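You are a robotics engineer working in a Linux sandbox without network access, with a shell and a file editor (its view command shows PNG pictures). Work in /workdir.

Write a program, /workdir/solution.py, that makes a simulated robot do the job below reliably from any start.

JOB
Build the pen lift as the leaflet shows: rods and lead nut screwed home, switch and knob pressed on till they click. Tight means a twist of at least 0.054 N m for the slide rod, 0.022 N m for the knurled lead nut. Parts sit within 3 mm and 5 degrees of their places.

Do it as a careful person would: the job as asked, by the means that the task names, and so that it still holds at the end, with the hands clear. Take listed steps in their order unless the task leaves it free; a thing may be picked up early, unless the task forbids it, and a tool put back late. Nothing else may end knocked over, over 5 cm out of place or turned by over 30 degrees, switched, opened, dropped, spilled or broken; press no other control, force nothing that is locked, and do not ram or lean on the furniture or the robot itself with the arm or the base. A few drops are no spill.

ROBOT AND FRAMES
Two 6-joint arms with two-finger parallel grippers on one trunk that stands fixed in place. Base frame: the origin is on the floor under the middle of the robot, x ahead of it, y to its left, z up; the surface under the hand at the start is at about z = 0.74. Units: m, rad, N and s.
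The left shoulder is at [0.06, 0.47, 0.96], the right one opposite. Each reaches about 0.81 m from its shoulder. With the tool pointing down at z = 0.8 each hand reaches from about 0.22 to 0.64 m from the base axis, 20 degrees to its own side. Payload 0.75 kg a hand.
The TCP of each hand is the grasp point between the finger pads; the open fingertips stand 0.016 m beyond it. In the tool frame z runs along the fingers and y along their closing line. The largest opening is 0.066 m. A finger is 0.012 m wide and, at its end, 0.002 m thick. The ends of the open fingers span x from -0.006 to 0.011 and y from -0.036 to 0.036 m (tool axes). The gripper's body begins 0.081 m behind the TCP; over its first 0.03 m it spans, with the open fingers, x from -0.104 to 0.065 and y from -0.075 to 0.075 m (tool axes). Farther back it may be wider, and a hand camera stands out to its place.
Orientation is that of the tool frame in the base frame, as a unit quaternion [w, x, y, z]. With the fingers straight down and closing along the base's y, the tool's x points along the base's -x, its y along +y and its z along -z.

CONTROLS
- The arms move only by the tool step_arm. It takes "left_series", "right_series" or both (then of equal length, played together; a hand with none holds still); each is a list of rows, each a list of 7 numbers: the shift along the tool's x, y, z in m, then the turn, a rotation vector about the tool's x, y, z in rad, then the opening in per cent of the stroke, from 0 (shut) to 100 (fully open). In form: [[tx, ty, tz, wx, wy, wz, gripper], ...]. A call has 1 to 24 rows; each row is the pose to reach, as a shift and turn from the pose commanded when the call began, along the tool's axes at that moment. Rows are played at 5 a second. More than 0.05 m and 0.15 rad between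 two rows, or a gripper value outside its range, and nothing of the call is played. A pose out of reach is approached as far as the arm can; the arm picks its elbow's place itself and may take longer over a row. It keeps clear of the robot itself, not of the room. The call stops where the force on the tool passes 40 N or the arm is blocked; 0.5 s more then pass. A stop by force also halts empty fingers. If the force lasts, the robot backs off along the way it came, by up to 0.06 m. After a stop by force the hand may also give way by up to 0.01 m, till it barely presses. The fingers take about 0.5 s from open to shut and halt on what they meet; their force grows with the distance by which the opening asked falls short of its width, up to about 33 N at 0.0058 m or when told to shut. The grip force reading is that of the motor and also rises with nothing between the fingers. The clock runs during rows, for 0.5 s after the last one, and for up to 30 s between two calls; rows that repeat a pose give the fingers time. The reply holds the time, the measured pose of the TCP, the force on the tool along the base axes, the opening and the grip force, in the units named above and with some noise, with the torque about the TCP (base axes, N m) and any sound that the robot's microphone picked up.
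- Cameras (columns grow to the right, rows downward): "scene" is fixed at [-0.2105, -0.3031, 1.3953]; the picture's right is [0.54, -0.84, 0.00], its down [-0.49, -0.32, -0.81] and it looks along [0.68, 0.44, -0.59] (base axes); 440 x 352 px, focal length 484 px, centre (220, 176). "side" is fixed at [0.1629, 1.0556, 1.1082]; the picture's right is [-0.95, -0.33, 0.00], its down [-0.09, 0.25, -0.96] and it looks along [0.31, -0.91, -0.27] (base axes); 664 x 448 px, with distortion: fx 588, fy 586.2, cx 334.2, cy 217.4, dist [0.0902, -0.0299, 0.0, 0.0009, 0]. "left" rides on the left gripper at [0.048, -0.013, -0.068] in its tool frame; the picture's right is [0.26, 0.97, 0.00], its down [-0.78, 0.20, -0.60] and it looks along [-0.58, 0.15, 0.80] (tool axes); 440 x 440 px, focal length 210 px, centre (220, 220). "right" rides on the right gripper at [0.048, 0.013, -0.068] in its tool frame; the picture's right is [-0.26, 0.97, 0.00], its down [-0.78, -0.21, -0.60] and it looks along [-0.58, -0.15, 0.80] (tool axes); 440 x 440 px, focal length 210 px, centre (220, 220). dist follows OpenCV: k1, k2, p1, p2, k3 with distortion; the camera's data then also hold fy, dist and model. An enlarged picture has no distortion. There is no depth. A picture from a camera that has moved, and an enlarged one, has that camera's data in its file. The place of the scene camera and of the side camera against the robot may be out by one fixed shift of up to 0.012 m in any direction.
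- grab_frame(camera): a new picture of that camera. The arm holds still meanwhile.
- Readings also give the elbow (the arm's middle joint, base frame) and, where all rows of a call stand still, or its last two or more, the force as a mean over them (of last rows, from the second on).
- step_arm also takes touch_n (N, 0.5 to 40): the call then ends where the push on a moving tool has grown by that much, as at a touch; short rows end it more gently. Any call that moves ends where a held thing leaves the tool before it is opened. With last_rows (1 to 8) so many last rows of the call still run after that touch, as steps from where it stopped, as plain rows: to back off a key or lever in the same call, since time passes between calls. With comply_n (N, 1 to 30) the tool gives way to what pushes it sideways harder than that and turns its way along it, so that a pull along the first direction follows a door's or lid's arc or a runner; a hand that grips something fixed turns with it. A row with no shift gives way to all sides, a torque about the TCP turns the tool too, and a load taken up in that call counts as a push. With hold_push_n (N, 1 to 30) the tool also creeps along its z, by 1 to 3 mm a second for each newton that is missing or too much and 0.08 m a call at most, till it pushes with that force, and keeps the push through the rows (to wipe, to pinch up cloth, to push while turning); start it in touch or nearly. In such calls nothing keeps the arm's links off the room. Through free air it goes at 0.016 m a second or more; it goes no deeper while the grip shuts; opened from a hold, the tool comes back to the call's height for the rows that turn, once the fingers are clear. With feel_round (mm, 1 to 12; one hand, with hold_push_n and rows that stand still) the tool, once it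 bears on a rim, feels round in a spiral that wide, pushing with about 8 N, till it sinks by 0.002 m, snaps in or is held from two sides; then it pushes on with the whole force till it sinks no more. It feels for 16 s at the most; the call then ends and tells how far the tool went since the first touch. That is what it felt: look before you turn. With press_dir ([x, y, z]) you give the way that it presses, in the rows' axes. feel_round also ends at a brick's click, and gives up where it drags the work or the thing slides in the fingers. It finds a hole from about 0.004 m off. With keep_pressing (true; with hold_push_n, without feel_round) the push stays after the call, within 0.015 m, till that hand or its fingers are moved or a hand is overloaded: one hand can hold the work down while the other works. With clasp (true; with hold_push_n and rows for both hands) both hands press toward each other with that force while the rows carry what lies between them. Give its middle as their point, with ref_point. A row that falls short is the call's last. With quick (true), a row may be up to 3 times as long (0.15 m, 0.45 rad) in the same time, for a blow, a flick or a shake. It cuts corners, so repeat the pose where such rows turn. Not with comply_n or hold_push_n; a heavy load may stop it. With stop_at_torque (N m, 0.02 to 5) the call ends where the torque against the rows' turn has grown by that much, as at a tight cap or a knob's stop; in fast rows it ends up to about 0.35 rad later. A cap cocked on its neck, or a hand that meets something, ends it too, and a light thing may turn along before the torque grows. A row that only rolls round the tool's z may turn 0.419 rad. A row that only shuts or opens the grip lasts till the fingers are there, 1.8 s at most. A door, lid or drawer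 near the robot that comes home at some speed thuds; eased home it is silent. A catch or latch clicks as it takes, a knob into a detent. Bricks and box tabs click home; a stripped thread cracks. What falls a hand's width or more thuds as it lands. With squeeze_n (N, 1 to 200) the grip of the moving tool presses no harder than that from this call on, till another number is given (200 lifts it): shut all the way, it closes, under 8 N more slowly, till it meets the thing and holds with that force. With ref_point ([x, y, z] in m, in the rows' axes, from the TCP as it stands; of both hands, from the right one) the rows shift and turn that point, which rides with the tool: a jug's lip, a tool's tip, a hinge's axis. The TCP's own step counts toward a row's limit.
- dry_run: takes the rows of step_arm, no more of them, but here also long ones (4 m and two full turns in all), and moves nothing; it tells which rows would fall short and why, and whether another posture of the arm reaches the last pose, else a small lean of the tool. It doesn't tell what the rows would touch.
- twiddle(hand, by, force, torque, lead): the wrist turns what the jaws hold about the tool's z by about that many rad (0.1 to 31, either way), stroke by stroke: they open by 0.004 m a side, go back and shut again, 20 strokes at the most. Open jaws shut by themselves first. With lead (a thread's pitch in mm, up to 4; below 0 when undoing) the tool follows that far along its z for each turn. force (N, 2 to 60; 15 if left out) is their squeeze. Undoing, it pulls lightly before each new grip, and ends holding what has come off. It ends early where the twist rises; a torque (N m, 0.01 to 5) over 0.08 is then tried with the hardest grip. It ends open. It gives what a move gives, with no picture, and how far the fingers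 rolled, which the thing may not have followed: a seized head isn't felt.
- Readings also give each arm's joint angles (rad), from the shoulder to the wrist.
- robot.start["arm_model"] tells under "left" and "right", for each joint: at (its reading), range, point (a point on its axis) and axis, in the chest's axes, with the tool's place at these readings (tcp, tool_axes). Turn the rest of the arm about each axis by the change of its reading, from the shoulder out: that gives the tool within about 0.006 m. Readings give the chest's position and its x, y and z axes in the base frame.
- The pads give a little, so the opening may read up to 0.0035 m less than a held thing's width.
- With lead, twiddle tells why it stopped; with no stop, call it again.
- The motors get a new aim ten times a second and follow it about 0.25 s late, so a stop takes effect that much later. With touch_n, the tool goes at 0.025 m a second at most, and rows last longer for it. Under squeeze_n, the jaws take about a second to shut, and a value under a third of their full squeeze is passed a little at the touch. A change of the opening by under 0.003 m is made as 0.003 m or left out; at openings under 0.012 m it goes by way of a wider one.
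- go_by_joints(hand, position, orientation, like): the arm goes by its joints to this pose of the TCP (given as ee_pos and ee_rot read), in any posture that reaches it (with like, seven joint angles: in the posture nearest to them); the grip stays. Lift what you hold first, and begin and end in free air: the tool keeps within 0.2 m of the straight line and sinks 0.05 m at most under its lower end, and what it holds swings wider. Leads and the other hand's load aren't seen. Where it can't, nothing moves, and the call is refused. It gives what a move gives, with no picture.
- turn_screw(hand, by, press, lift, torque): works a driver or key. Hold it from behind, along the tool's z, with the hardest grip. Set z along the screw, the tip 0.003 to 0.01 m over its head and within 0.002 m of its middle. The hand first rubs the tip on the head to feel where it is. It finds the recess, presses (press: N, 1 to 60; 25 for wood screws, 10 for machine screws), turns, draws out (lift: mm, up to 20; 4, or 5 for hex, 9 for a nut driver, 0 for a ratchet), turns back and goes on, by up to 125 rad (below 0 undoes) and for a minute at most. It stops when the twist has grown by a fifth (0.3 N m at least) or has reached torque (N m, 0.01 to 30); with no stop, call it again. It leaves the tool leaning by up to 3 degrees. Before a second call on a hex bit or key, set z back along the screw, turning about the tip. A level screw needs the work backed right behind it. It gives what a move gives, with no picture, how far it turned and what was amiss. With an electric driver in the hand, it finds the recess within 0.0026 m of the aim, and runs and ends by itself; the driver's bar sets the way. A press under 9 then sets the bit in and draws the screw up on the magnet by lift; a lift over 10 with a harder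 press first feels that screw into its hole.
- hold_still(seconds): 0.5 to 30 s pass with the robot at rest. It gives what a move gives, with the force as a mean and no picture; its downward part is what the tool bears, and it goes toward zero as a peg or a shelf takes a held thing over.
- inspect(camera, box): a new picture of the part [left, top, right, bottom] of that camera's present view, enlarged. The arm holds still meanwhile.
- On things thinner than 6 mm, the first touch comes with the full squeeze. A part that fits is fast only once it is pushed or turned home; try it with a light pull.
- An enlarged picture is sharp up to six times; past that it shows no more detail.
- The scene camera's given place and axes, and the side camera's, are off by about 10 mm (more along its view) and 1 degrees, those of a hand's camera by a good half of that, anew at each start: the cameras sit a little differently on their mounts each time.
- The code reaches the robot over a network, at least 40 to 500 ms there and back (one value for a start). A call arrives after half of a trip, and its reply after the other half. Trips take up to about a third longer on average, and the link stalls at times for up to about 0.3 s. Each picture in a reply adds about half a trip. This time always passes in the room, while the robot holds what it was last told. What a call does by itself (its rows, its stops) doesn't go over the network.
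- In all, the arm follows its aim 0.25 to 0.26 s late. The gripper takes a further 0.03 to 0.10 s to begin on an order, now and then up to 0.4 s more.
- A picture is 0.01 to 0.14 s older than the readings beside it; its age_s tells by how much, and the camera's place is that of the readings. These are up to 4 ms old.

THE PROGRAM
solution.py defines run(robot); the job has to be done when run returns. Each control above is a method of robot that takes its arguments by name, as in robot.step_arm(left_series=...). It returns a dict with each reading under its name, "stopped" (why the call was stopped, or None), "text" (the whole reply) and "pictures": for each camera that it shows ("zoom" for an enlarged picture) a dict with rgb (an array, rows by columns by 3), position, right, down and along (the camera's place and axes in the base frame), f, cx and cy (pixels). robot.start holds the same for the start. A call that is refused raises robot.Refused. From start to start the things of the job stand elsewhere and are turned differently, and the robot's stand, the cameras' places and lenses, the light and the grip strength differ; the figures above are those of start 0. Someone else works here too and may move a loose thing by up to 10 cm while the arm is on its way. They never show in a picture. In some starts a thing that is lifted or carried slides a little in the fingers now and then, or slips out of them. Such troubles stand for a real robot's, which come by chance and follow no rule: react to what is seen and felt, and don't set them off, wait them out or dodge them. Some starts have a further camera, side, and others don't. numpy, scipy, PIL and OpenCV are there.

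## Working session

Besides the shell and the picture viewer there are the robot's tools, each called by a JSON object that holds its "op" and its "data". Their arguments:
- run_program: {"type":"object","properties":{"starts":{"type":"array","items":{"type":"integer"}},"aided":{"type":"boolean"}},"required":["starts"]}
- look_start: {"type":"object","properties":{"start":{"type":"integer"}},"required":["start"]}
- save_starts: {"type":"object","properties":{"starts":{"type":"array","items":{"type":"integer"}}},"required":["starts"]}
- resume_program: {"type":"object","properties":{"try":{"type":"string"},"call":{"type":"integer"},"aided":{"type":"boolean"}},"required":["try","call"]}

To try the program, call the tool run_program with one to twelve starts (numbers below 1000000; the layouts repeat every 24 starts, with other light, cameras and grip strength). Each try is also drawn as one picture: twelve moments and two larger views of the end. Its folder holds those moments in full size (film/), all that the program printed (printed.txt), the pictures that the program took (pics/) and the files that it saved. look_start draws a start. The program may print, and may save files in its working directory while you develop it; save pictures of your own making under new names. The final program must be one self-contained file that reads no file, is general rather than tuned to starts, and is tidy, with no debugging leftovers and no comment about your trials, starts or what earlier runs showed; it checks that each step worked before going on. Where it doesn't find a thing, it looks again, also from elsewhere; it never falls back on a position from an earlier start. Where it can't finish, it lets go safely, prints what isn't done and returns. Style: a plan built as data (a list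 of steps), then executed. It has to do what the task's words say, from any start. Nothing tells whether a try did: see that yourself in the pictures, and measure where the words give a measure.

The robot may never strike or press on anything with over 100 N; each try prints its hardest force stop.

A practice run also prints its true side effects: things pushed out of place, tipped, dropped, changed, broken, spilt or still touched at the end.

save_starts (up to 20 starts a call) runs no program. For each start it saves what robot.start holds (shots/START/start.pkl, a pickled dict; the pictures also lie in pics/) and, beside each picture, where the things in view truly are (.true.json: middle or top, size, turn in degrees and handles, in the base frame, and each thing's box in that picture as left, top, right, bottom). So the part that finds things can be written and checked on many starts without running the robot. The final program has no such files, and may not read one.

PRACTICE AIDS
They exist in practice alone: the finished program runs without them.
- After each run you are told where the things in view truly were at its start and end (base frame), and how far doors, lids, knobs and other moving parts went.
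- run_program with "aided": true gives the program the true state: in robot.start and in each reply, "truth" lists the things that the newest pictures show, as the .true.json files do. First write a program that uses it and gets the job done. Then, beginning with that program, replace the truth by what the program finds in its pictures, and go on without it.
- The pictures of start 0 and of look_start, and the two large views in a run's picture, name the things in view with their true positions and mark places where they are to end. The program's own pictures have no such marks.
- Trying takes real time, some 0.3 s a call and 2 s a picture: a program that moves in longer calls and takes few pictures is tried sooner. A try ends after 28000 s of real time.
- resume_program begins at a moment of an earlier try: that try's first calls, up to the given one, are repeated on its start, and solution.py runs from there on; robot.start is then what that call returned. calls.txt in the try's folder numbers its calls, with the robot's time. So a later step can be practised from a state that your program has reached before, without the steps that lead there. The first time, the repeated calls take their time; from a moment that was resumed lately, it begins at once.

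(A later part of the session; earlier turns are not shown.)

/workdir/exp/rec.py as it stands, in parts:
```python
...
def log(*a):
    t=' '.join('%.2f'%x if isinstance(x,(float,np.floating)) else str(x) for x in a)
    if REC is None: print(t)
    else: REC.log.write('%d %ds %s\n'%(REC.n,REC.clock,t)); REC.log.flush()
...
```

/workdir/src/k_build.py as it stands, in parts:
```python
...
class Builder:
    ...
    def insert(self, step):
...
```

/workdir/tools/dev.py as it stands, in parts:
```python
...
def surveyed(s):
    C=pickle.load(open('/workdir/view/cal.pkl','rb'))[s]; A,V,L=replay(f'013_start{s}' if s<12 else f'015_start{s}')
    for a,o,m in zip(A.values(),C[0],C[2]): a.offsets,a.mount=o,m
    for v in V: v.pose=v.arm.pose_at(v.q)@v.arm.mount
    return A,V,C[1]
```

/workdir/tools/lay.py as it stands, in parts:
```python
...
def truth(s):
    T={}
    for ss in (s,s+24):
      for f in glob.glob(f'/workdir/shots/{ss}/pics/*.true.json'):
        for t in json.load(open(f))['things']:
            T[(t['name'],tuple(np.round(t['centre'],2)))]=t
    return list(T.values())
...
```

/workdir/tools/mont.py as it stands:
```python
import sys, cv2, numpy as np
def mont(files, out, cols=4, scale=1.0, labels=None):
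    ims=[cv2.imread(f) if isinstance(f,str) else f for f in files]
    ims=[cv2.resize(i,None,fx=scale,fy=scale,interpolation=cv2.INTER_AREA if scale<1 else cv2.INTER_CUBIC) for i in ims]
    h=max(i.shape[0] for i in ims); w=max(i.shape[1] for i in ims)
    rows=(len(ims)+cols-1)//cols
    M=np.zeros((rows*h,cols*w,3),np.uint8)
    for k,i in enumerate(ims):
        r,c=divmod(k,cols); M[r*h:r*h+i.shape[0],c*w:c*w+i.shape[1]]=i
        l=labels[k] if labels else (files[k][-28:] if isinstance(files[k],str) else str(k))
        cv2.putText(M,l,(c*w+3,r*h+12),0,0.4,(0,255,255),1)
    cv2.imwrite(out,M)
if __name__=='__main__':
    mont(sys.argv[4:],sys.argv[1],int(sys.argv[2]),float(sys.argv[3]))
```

```bash
cd /workdir; cat tools/dev.py tools/t_cal.py exp/e8.py tools/lay.py tools/dbg.py tools/t_map.py tools/t_col.py; ls; ls runs | tr '\n' ' '; du -sh runs; df -h . | tail -1
```

```text
import sys,pickle,glob,json,os
sys.path.insert(0,'/workdir/tools')
for _f in sorted(glob.glob('/workdir/src/*.py')): exec(compile(open(_f).read(),_f,'exec'))
from mont import mont
exec(open("/workdir/exp/rec.py").read())
np.set_printoptions(precision=2,suppress=True,linewidth=200)
def campose(p):
    U,_,V=np.linalg.svd(np.array([p['right'],p['down'],p['along']]).T); return frame(p['position'],U@V)
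def pic(r): return list(r['pictures'].values())[0]
def draw(view,items,s=2,screens=()):
    im=cv2.resize(view.rgb[:,:,::-1],None,fx=s,fy=s,interpolation=cv2.INTER_CUBIC)
    cols=[(255,0,255),(0,255,255),(255,255,0),(0,255,0)]
    for k,(sh,T) in enumerate(items):
        _,_,uv,_=visible_edges(view,sh,T,screens)
        for u in uv: cv2.circle(im,tuple((((u+.5)*s-.5)*16).astype(int).tolist()),10 if s<2 else 16,cols[k%4],-1,cv2.LINE_AA,4)
    return im
def ortho(view,T,x0,x1,y0,y1,z,res):
    X,Y=np.meshgrid(np.arange(x0,x1,res),np.arange(y1,y0,-res))
    uv=view.project(apply(T,np.stack([X,Y,0*X+z],-1)*MM)).astype(np.float32)
    im=cv2.remap(view.rgb[:,:,::-1].copy(),uv,None,cv2.INTER_CUBIC)
    g=10 if res>0.1 else 2
    if res>0.4: g=20
    for x in range(int(np.ceil(x0/g))*g,x1,g):
        for y in range(int(np.ceil(y0/g))*g,y1,g):
            cv2.circle(im,(int((x-x0)/res),int((y1-y)/res)),2 if x%(5*g)==0 and y%(5*g)==0 else 1,(0,0,255) if x==0 or y==0 else (255,255,0),-1)
    return im
def calls(run):
    f=open(glob.glob(f'/workdir/runs/{run}*/calls.pkl')[0] if not os.path.exists(f'/workdir/runs/{run}/calls.pkl') else f'/workdir/runs/{run}/calls.pkl','rb'); L=[]
    while True:
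        try: L.append(pickle.load(f))
        except Exception: return L
def unjpg(p):
    return dict(p,rgb=cv2.imdecode(p['rgb'],1)[:,:,::-1]) if np.ndim(p['rgb'])<3 else p
def readpose(r,h):
    q=r[h+'_ee_rot']; return frame(r[h+'_ee_pos'],Rotation.from_quat([*q[1:],q[0]]).as_matrix())
from plot import plot,grid
NOM=dict(left=np.array([13,1,6,-47,-11,-5])*1e-3,right=np.array([-6,1.4,4.5,22,-3,15])*1e-3)
class Fake:
    def __init__(s,st): s.start=st
def replay(run,nominal=False,upto=None):
    """arms and hand views (with .index, .tag) of a recorded run"""
    L=calls(run)[:upto]; A={h:Arm(Fake(L[0][3]),h) for h in ('left','right')}; V=[]
    if nominal:
        for h in A: A[h].offsets=NOM[h].copy()
    for i,(n,t,kw,r) in enumerate(L):
        if n in('grab_frame','inspect'):
            if kw['camera'] in A: v=A[kw['camera']].view_of(unjpg(pic(r))); v.index,v.tag=i,t; V.append(v)
        else:
            for a in A.values(): a.take(r)
    return A,V,L
from lay import truth
def surveyed(s):
    C=pickle.load(open('/workdir/view/cal.pkl','rb'))[s]; A,V,L=replay(f'013_start{s}' if s<12 else f'015_start{s}')
    for a,o,m in zip(A.values(),C[0],C[2]): a.offsets,a.mount=o,m
    for v in V: v.pose=v.arm.pose_at(v.q)@v.arm.mount
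    return A,V,C[1]
exec(open('/workdir/tools/dev.py').read())
np.set_printoptions(precision=1); OUT={}
for s in range(24):
    A,V,L=replay(f'013_start{s}' if s<12 else f'015_start{s}'); arms=list(A.values()); t=time.time(); W=V[::2]; sh=board_shape()
    P=find_boards(W,0.74); log=[]
    def upd():
        for v in V: v.pose=v.arm.pose_at(v.q)@v.arm.mount
    S=rough_sightings(W,sh,P); P,c=calibrate(arms,S,P,4); upd(); log+=[len(S),c]
    tb=[t for t in truth(s) if 'base' in t['name']][0]
    for it in range(2):
        if it: P.append(upright(*tb['centre'][:2],P[0][2,3],np.radians(tb['yaw'])))
        S=[(v,i,Fit([v],[sh,sh,base_shape()][i],T,spread(*[(6,1),(3,.4)][it]),None,[5,3][it]*MM)) for v in V for i,T in enumerate(P)]
        S=[x for x in S if x[2].count>40 and x[2].support>0.4]
        P,c=calibrate(arms,S,P); upd(); log+=[len(S),c]
    print(s,np.array(log),arms[0].offsets*1000,arms[1].offsets*1000,(P[2][:3,3]-[*tb['centre'][:2],.74])*1000,round(time.time()-t,1))
    OUT[s]=([a.offsets for a in arms],P,[a.mount for a in arms])
pickle.dump(OUT,open('view/cal.pkl','wb'))
def vantage(a,target,d,az,side):
    out=np.arctan2(*(target-a.kin.shoulder)[1::-1])
    for lean in np.arange(0,1.0,0.05):
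        R=turn(heading(out)*side-heading(out+np.pi/2)*lean)@tool_axes(out+np.pi+az)
        dd=max(d,(0.985-target[2])/-R[2,2])
        q=a.joints_for(frame(target-R[:,2]*dd,R),0.96)
        if q is not None: return q
def run(robot):
    robot=Rec(robot)
    A={h:Arm(robot,h) for h in ('left','right')}
    for a in A.values(): a.restate_aim()
    S={'left':[(.35,.1,0,0),(.56,.1,1.0,0),(.57,.3,-1.0,0),(.35,.3,-2.2,0.3),(.35,.5,-1.2,-0.3),(.58,.48,0,0),(.68,.52,-0.8,0),(.55,.66,1.2,0),(.42,.42,2.4,0.3),(.45,.2,2.2,-0.3)],
       'right':[(.33,-.32,0,0),(.55,-.32,1.0,0),(.57,-.1,-1.0,0),(.35,-.1,-2.2,0.3),(.42,-.12,-0.7,-0.3),(.45,.08,0.8,0),(.42,-.1,2.3,0.2)]}
    for h,o,sg in (('right','left',1),('left','right',-1)):
        A[o].follow([A[o].joints_for(frame([0.3,sg*0.6,1.05],tool_axes(np.pi)))]); a=A[h]
        for x,y,az,side in S[h]:
            P=np.array([x,y,0.74]); a.follow([vantage(a,P,0.25,az,side)]); robot.tag=h
            a.look(); a.look_in((220,110),220)
import json,glob,pickle,collections
import numpy as np
def truth(s):
    T={}
    for ss in (s,s+24):
      for f in glob.glob(f'/workdir/shots/{ss}/pics/*.true.json'):
        for t in json.load(open(f))['things']:
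            T[(t['name'],tuple(np.round(t['centre'],2)))]=t
    return list(T.values())
if __name__=='__main__':
    A=collections.defaultdict(list)
    for s in range(24):
        for t in truth(s): A[t['name']].append((s,t))
    for n,L in A.items():
        c=np.array([t['centre'] for s,t in L])
        print(n,len(L),L[0][1]['size'],c.min(0),c.max(0),'foot',sorted(set(t['foot_top_z'][0] for s,t in L)),'tilt',[(s,t['tilt']) for s,t in L if t['tilt']])
    for n in ('pen lift base','lead screw motor','pen carriage','top bridge'):
        print(n,[(s,t['centre'][0],t['centre'][1],int(t['yaw'])) for s,t in A[n]])
    for s in range(40):
        st=pickle.load(open(f'/workdir/shots/{s}/start.pkl','rb'))
        print(s,{c:p['f'] for c,p in st['pictures'].items()},end='; ')
# dbg.py RUN cols scale [lo hi | pattern...]
import sys,glob,os
sys.path.insert(0,'/workdir/tools'); from mont import mont
if os.path.exists('/workdir/view/m.png'): os.remove('/workdir/view/m.png')
F=sorted(glob.glob(f'/workdir/runs/{sys.argv[1]}/dbg/*.jpg') or glob.glob(f'/workdir/runs/{sys.argv[1]}*/dbg/*.jpg')); A=sys.argv[4:]
num=lambda f:int(os.path.basename(f)[:4])
def ok(f,a):
    if ':' in a: lo,hi=map(int,a.split(':')); return lo<=num(f)<=hi
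    return num(f)==int(a) if a.isdigit() else a in os.path.basename(f)
if A: F=[f for f in F if any(ok(f,a) for a in A)]
F=F[:60]
import cv2
def sq(f):
    im=cv2.imread(f); h,w=im.shape[:2]; m=min(h,w); return cv2.resize(im[(h-m)//2:(h+m)//2,(w-m)//2:(w+m)//2],(440,440))
mont([sq(f) for f in F],'/workdir/view/m.png',int(sys.argv[2]),float(sys.argv[3]),[f.split('start')[1].split('/')[0]+' '+os.path.basename(f)[:-4] for f in F])
exec(open('/workdir/tools/dev.py').read())
ims=[];S=list(map(int,sys.argv[2:]))
for s in S:
    A,V,P=surveyed(s)
    y,x=np.meshgrid(np.arange(0.78,-0.48,-0.0014),np.arange(0.8,0.2,-0.0014)); pts=np.stack([x,y,0*x+P[0][2,3]+0.015],-1)
    best=np.zeros(x.shape); im=np.zeros((*x.shape,3),np.uint8)
    for v in V:
        uv=v.project(pts); d=pts-v.pose[:3,3]; w=v.shows(uv)*(-unit(d)[...,2])**4*np.sqrt(v.f)*(v.depth(pts)>0)
        c=cv2.remap(v.rgb,uv.astype(np.float32),None,cv2.INTER_LINEAR); m=w>best; im[m]=c[m][:,::-1]; best[m]=w[m]
    ims.append(im)
mont(ims,'view/m.png',int(sys.argv[1]),1.0,[str(s) for s in S])
exec(open('/workdir/tools/dev.py').read())
import collections
D=collections.defaultdict(list); rng=np.random.default_rng(0)
R={'stop sleeve':(7.3,17),'rubber bumper':(8.5,5),'copper pen weight':(9.5,7.5),'knurled lead nut':(8.5,3),'red-sealed bearing':(6.7,4),'top bridge':(12,6),'plotter pen':(2,54),'pen lift base':(40,-1),'lead screw motor':(15,-39),'pen carriage':(7,6)}
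for s in range(12):
    A,V,P=surveyed(s)
    for a in A.values():
        W=[v for v in V if v.arm is a]; c=np.vstack([v.smooth[v.free][::37] for v in W])+2
        m=c[(c[:,1]>1.08*c[:,0])&(c[:,1]>1.02*c[:,2])]; mat=np.median(m,0); print(mat.round(),end='')
        D['mat']+=list(rng.choice(m,25)/mat)
        for v in W[1::2]:
            for t in truth(s)+[dict(name='wood',centre=T[:3,3],tilt=0) for T in P[:2]]:
                if (t['name'] in R or t['name']=='wood') and not t['tilt']:
                    r,z=R.get(t['name'],(100,9)); an=rng.uniform(0,7,4); uv=v.project(np.array(t['centre'])+np.c_[r*np.cos(an),r*np.sin(an),z+0*an]*MM)
                    D[t['name']]+=list((v.sample(uv)[v.shows(uv)]+2)/mat)
cols={'mat':(0,160,0),'wood':(90,170,220),'stop sleeve':(200,200,0),'rubber bumper':(0,0,0),'copper pen weight':(0,40,130),'knurled lead nut':(0,220,230),'red-sealed bearing':(0,0,255),'top bridge':(0,120,255),'pen carriage':(0,120,255),'plotter pen':(0,255,0),'pen lift base':(255,0,0),'lead screw motor':(255,0,255)}
im=np.full((520,1300,3),255,np.uint8)
for g in np.arange(-3,3,.2):
    c=(200,200,200) if abs(g-round(g))>.01 else (100,100,100)
    cv2.line(im,(int(200+g*280),0),(int(200+g*280),520),c) if 200+g*280<640 else 0; cv2.line(im,(0,int(130-g*280)),(640,int(130-g*280)),c)
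    cv2.line(im,(int(850+g*280),0),(int(850+g*280),520),c) if g>-.7 else 0; cv2.line(im,(660,int(130-g*170)),(1300,int(130-g*170)),c)
for n,L in D.items():
    for r,g,b in np.log(L):
        cv2.circle(im,(int(200+(r-g)*280),int(130-(b-g)*280)),1,cols[n],-1); cv2.circle(im,(int(850+(r-g)*280),int(130-g*170)),1,cols[n],-1)
cv2.imwrite('view/m.png',im)
exp
pics
runs
shots
solution.py
src
start0
tools
view
003_start0 004_start0 005_start0 005_start13 005_start24 005_start48 006_start0 007_start0 007_start24 008_start0 010_start0 011_start0 012_start0 013_start0 013_start1 013_start10 013_start11 013_start2 013_start3 013_start4 013_start5 013_start6 013_start7 013_start8 013_start9 014_start0 015_start12 015_start13 015_start14 015_start15 015_start16 015_start17 015_start18 015_start19 015_start20 015_start21 015_start22 015_start23 016_start0 017_start0 017_start24 017_start48 018_start0 018_start1 018_start8 019_start0 020_start0 021_start0 022_start0 023_start0 024_start0 025_start0 1.3G	runs
/dev/vda        252G  2.8G   79G   4% /
```

View /workdir/view/leaf.png

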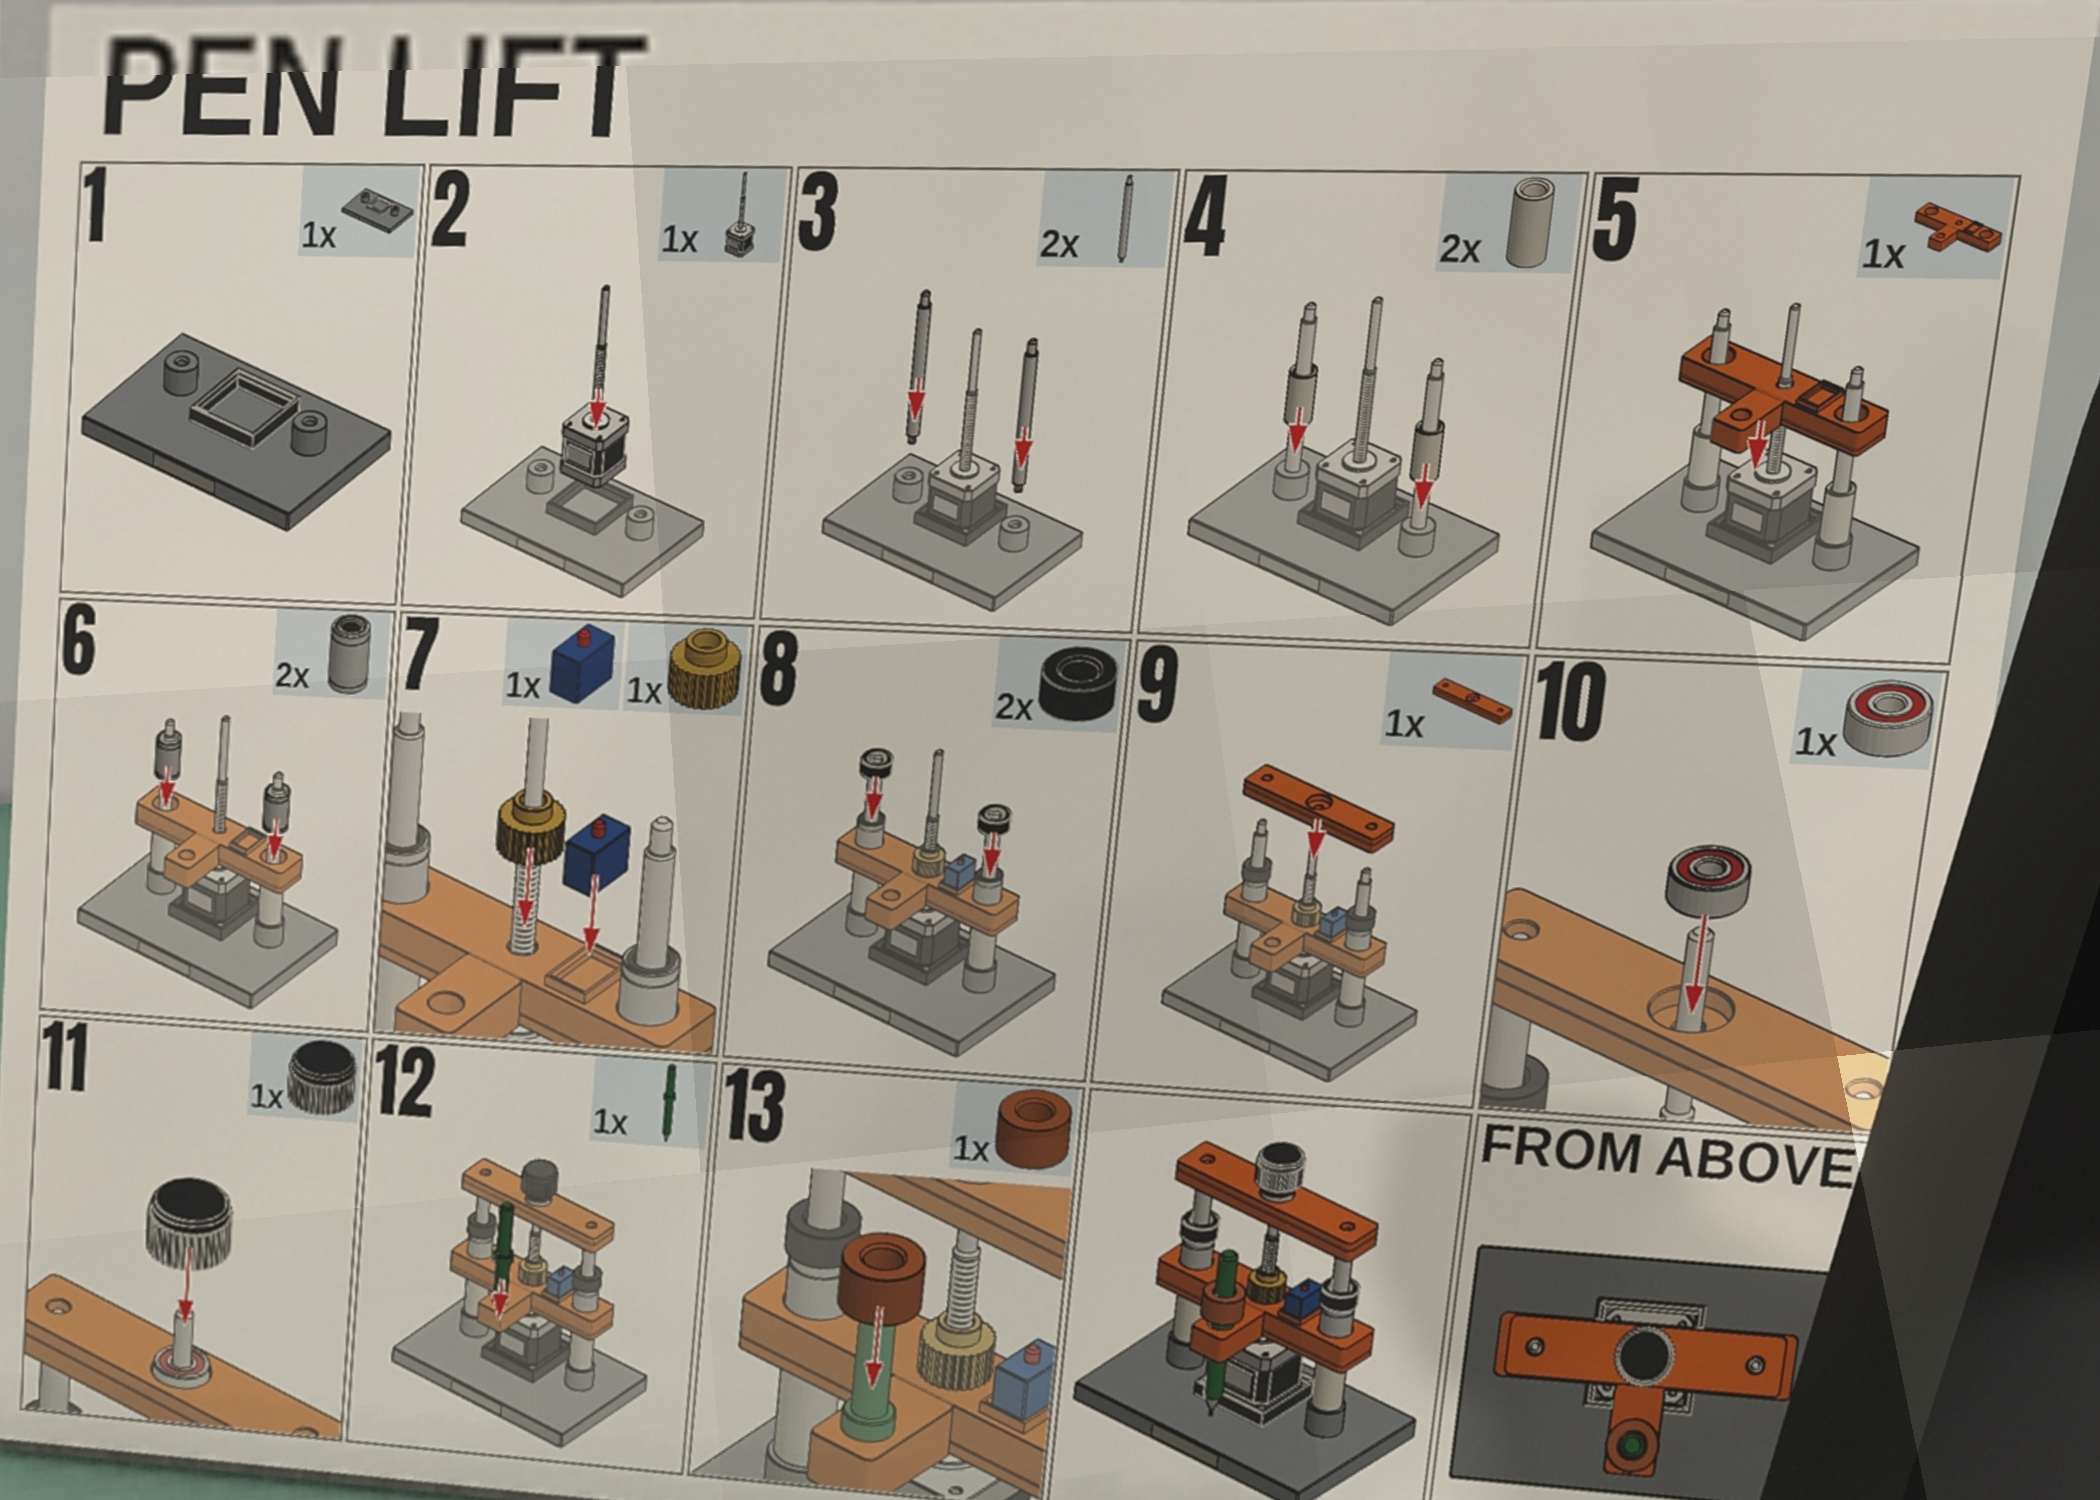

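```bash
cd /workdir; python3 tools/t_map.py 1 0 5; python3 -c "
import sys; sys.path.insert(0,'tools')
from lay import truth
for t in truth(5): print(t)
" | cut -c1-330
```

```text
{'name': 'pen lift base', 'centre': [0.465, 0.105, 0.755], 'size': [0.17, 0.11, 0.03], 'yaw': -95.0, 'tilt': 0, 'foot_top_z': [0.74, 0.77], 'box': [93, 83, 233, 199]}
{'name': 'lead screw motor', 'centre': [0.548, 0.148, 0.761], 'size': [0.042, 0.042, 0.154], 'yaw': 95.0, 'tilt': 90, 'foot_top_z': [0.74, 0.782], 'box': [135, 195, 234, 234]}
{'name': 'pen carriage', 'centre': [0.379, 0.435, 0.759], 'size': [0.14, 0.071, 0.02], 'yaw': 104.0, 'tilt': 0, 'foot_top_z': [0.749, 0.768], 'box': [355, 117, 440, 172]}
{'name': 'stop sleeve', 'centre': [0.629, 0.292, 0.757], 'size': [0.018, 0.018, 0.034], 'yaw': 89.0, 'tilt': 0, 'foot_top_z': [0.74, 0.774], 'box': [245, 243, 257, 261]}
{'name': 'linear bearing', 'centre': [0.298, 0.12, 0.754], 'size': [0.019, 0.019, 0.029], 'yaw': 76.0, 'tilt': 0, 'foot_top_z': [0.74, 0.769]}
{'name': 'rubber bumper', 'centre': [0.553, -0.166, 0.751], 'size': [0.022, 0.022, 0.01], 'yaw': 157.0, 'tilt': 45, 'foot_top_z': [0.738, 0.764]}
{'name': 'stop sleeve', 'centre': [0.458, 0.375, 0.766], 'size': [0.018, 0.018, 0.034], 'yaw': -90.0, 'tilt': 0, 'foot_top_z': [0.749, 0.783], 'box': [327, 178, 350, 200]}
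{'name': 'linear bearing', 'centre': [0.48, -0.292, 0.754], 'size': [0.019, 0.019, 0.029], 'yaw': 129.0, 'tilt': 0, 'foot_top_z': [0.74, 0.769]}
{'name': 'rubber bumper', 'centre': [0.462, -0.109, 0.754], 'size': [0.022, 0.022, 0.01], 'yaw': -94.0, 'tilt': 0, 'foot_top_z': [0.749, 0.759]}
{'name': 'top bridge', 'centre': [0.43, -0.079, 0.764], 'size': [0.13, 0.028, 0.012], 'yaw': 136.0, 'tilt': 2, 'foot_top_z': [0.756, 0.772], 'box': [0, 28, 38, 100]}
{'name': 'red-sealed bearing', 'centre': [0.458, -0.165, 0.758], 'size': [0.019, 0.019, 0.008], 'yaw': -95.0, 'tilt': 0, 'foot_top_z': [0.754, 0.762]}
{'name': 'plotter pen', 'centre': [0.462, 0.288, 0.803], 'size': [0.016, 0.016, 0.108], 'yaw': -90.0, 'tilt': 0, 'foot_top_z': [0.749, 0.857], 'box': [288, 185, 307, 206]}
{'name': 'copper pen weight', 'centre': [0.362, -0.241, 0.752], 'size': [0.025, 0.025, 0.015], 'yaw': -3.0, 'tilt': 28, 'foot_top_z': [0.74, 0.765]}
{'name': 'slide rod', 'centre': [0.526, 0.355, 0.81], 'size': [0.01, 0.01, 0.123], 'yaw': -90.0, 'tilt': 0, 'foot_top_z': [0.749, 0.872]}
{'name': 'slide rod', 'centre': [0.526, 0.29, 0.81], 'size': [0.01, 0.01, 0.123], 'yaw': -90.0, 'tilt': 0, 'foot_top_z': [0.749, 0.872], 'box': [271, 218, 294, 265]}
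{'name': 'knurled lead nut', 'centre': [0.559, 0.105, 0.748], 'size': [0.022, 0.022, 0.016], 'yaw': -171.0, 'tilt': 0, 'foot_top_z': [0.74, 0.756], 'box': [150, 197, 165, 211]}
```

View /workdir/view/m.png

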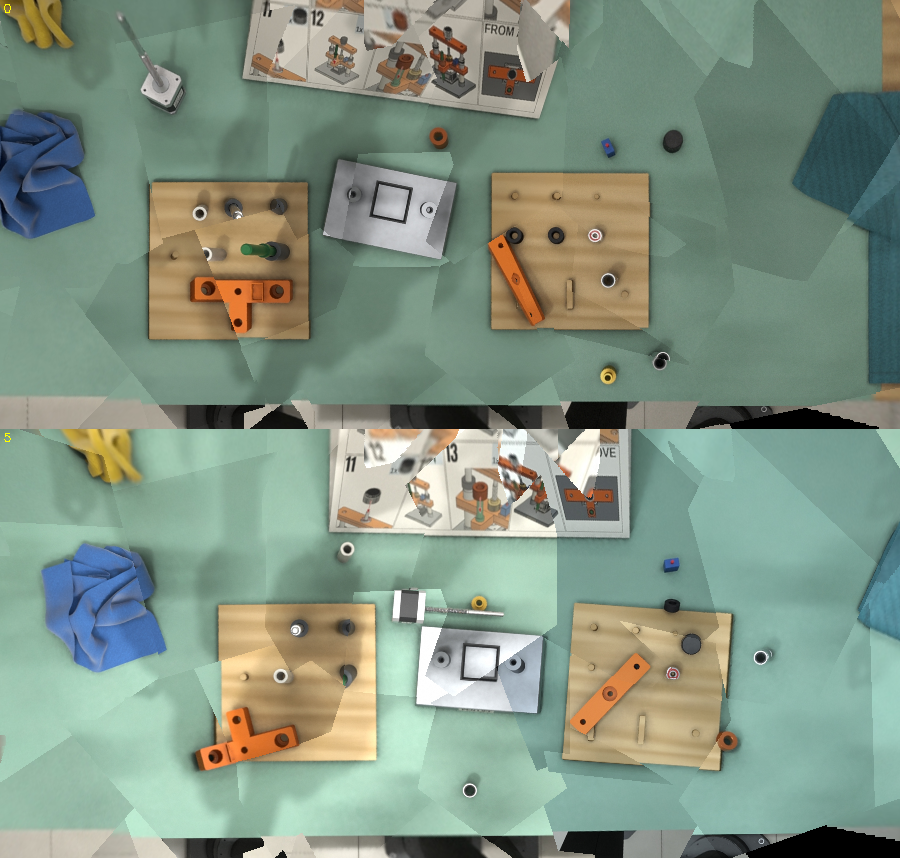

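```bash
cd /workdir; sed -i 's/int(sys.argv\[1\]),1.0,/int(sys.argv[1]),float(os.environ.get("SC",1)),/' tools/t_map.py; SC=0.7 python3 tools/t_map.py 2 2 21 9 11 14 16 17 18
```

```text
(no output)
```

View /workdir/view/m.png

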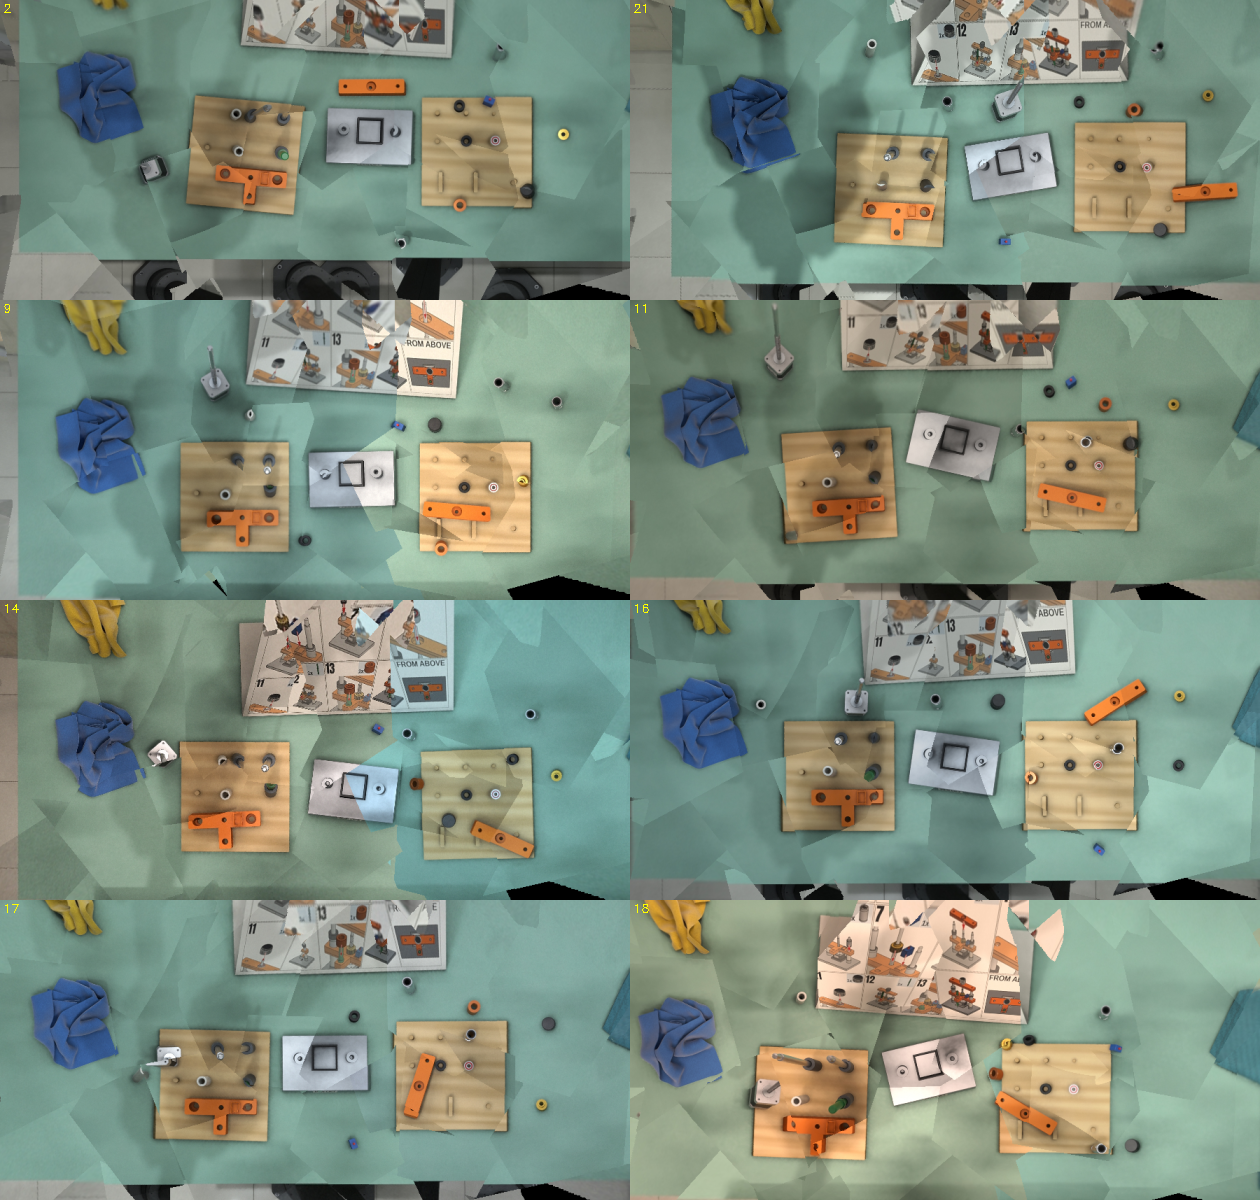

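```bash
cd /workdir; cat > src/j_find.py <<'EOF'


# ---------------------------------------------------------------- finding the parts

# Ranges of log(red / green), log(blue / green) and log(green), each taken relative to the mat's.
COLOURS = {
    "mat": [(-0.07, 0.07), (-0.07, 0.07), (-0.9, 0.6)],
    "grey": [(0.14, 0.33), (-0.03, 0.24), (-0.8, 2.0)],
    "dark": [(0.06, 0.45), (-0.12, 0.35), (-5.0, -0.55)],
    "orange": [(0.64, 3.0), (-3.0, -0.22), (-3.0, 1.0)],
    "brass": [(0.2, 0.55), (-3.0, -0.47), (-3.0, 1.0)],
    "red": [(0.42, 3.0), (-0.08, 0.5), (-3.0, 1.0)],
    "blue": [(-3.0, 0.2), (0.42, 3.0), (-3.0, 1.0)],
    "green": [(-3.0, -0.17), (-3.0, -0.13), (-3.0, 1.0)],
}


def hues(rgb):
    r, g, b = np.moveaxis(np.log(rgb + np.float32(3)), -1, 0)
    return np.stack([r - g, b - g, g], -1)


def mat_hue(views):
    """The commonest greenish colour in these views."""
    found = hues(np.vstack([view.smooth[view.free][::37] for view in views]))
    return np.median(found[(found[:, 0] < -0.08) & (found[:, 1] < 0.1)], axis=0)


def tint(view):
    """Gives a view its colours relative to the mat's."""
    view.tint = hues(view.smooth) - view.arm.mat
    mat = view.tint[view.free & (np.abs(view.tint[..., :2]).max(2) < 0.06)]
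    if len(mat) > 4000:
        view.tint[..., 2] -= np.percentile(mat[:, 2], 60)
    return view


def share_of(tints, *colours):
    """How well each pixel matches one of the colours, from 0 to 1."""
    outside = [np.maximum(low - tints, tints - high).max(-1)
               for low, high in (np.array(COLOURS[name], np.float32).T for name in colours)]
    return np.clip(1 - np.min(outside, 0) / 0.06, 0, 1)
EOF
cat >> tools/dev.py <<'EOF'
def tinted(s):
    A,V,P=surveyed(s)
    for a in A.values(): a.mat=mat_hue([v for v in V if v.arm is a])
    return A,[tint(v) for v in V],P
EOF
cat > tools/t_cls.py <<'EOF'
exec(open('/workdir/tools/dev.py').read())
C={'mat':(60,110,60),'grey':(255,255,255),'dark':(255,0,255),'orange':(0,120,255),'brass':(0,255,255),'red':(0,0,255),'blue':(255,0,0),'green':(0,255,0)}
ims=[];lab=[]
for a in sys.argv[1:]:
    s,*I=map(int,a.split(',')); A,V,P=tinted(s)
    for i in I:
        v=V[i]; im=np.zeros(v.rgb.shape,np.float32)
        for n,c in C.items():
            w=share_of(v.tint,n)[...,None]; im=im*(1-w)+w*np.array(c)
        ims+=[v.rgb[:,:,::-1].copy(),im.astype(np.uint8)]; lab+=[f'{s} {i}','']
mont(ims,'view/m.png',6,0.55,lab)
EOF
python3 tools/t_cls.py 0,9,25 6,9,21 9,9,19 14,3,23 18,9,31 21,3,17
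```

```text
(no output)
```

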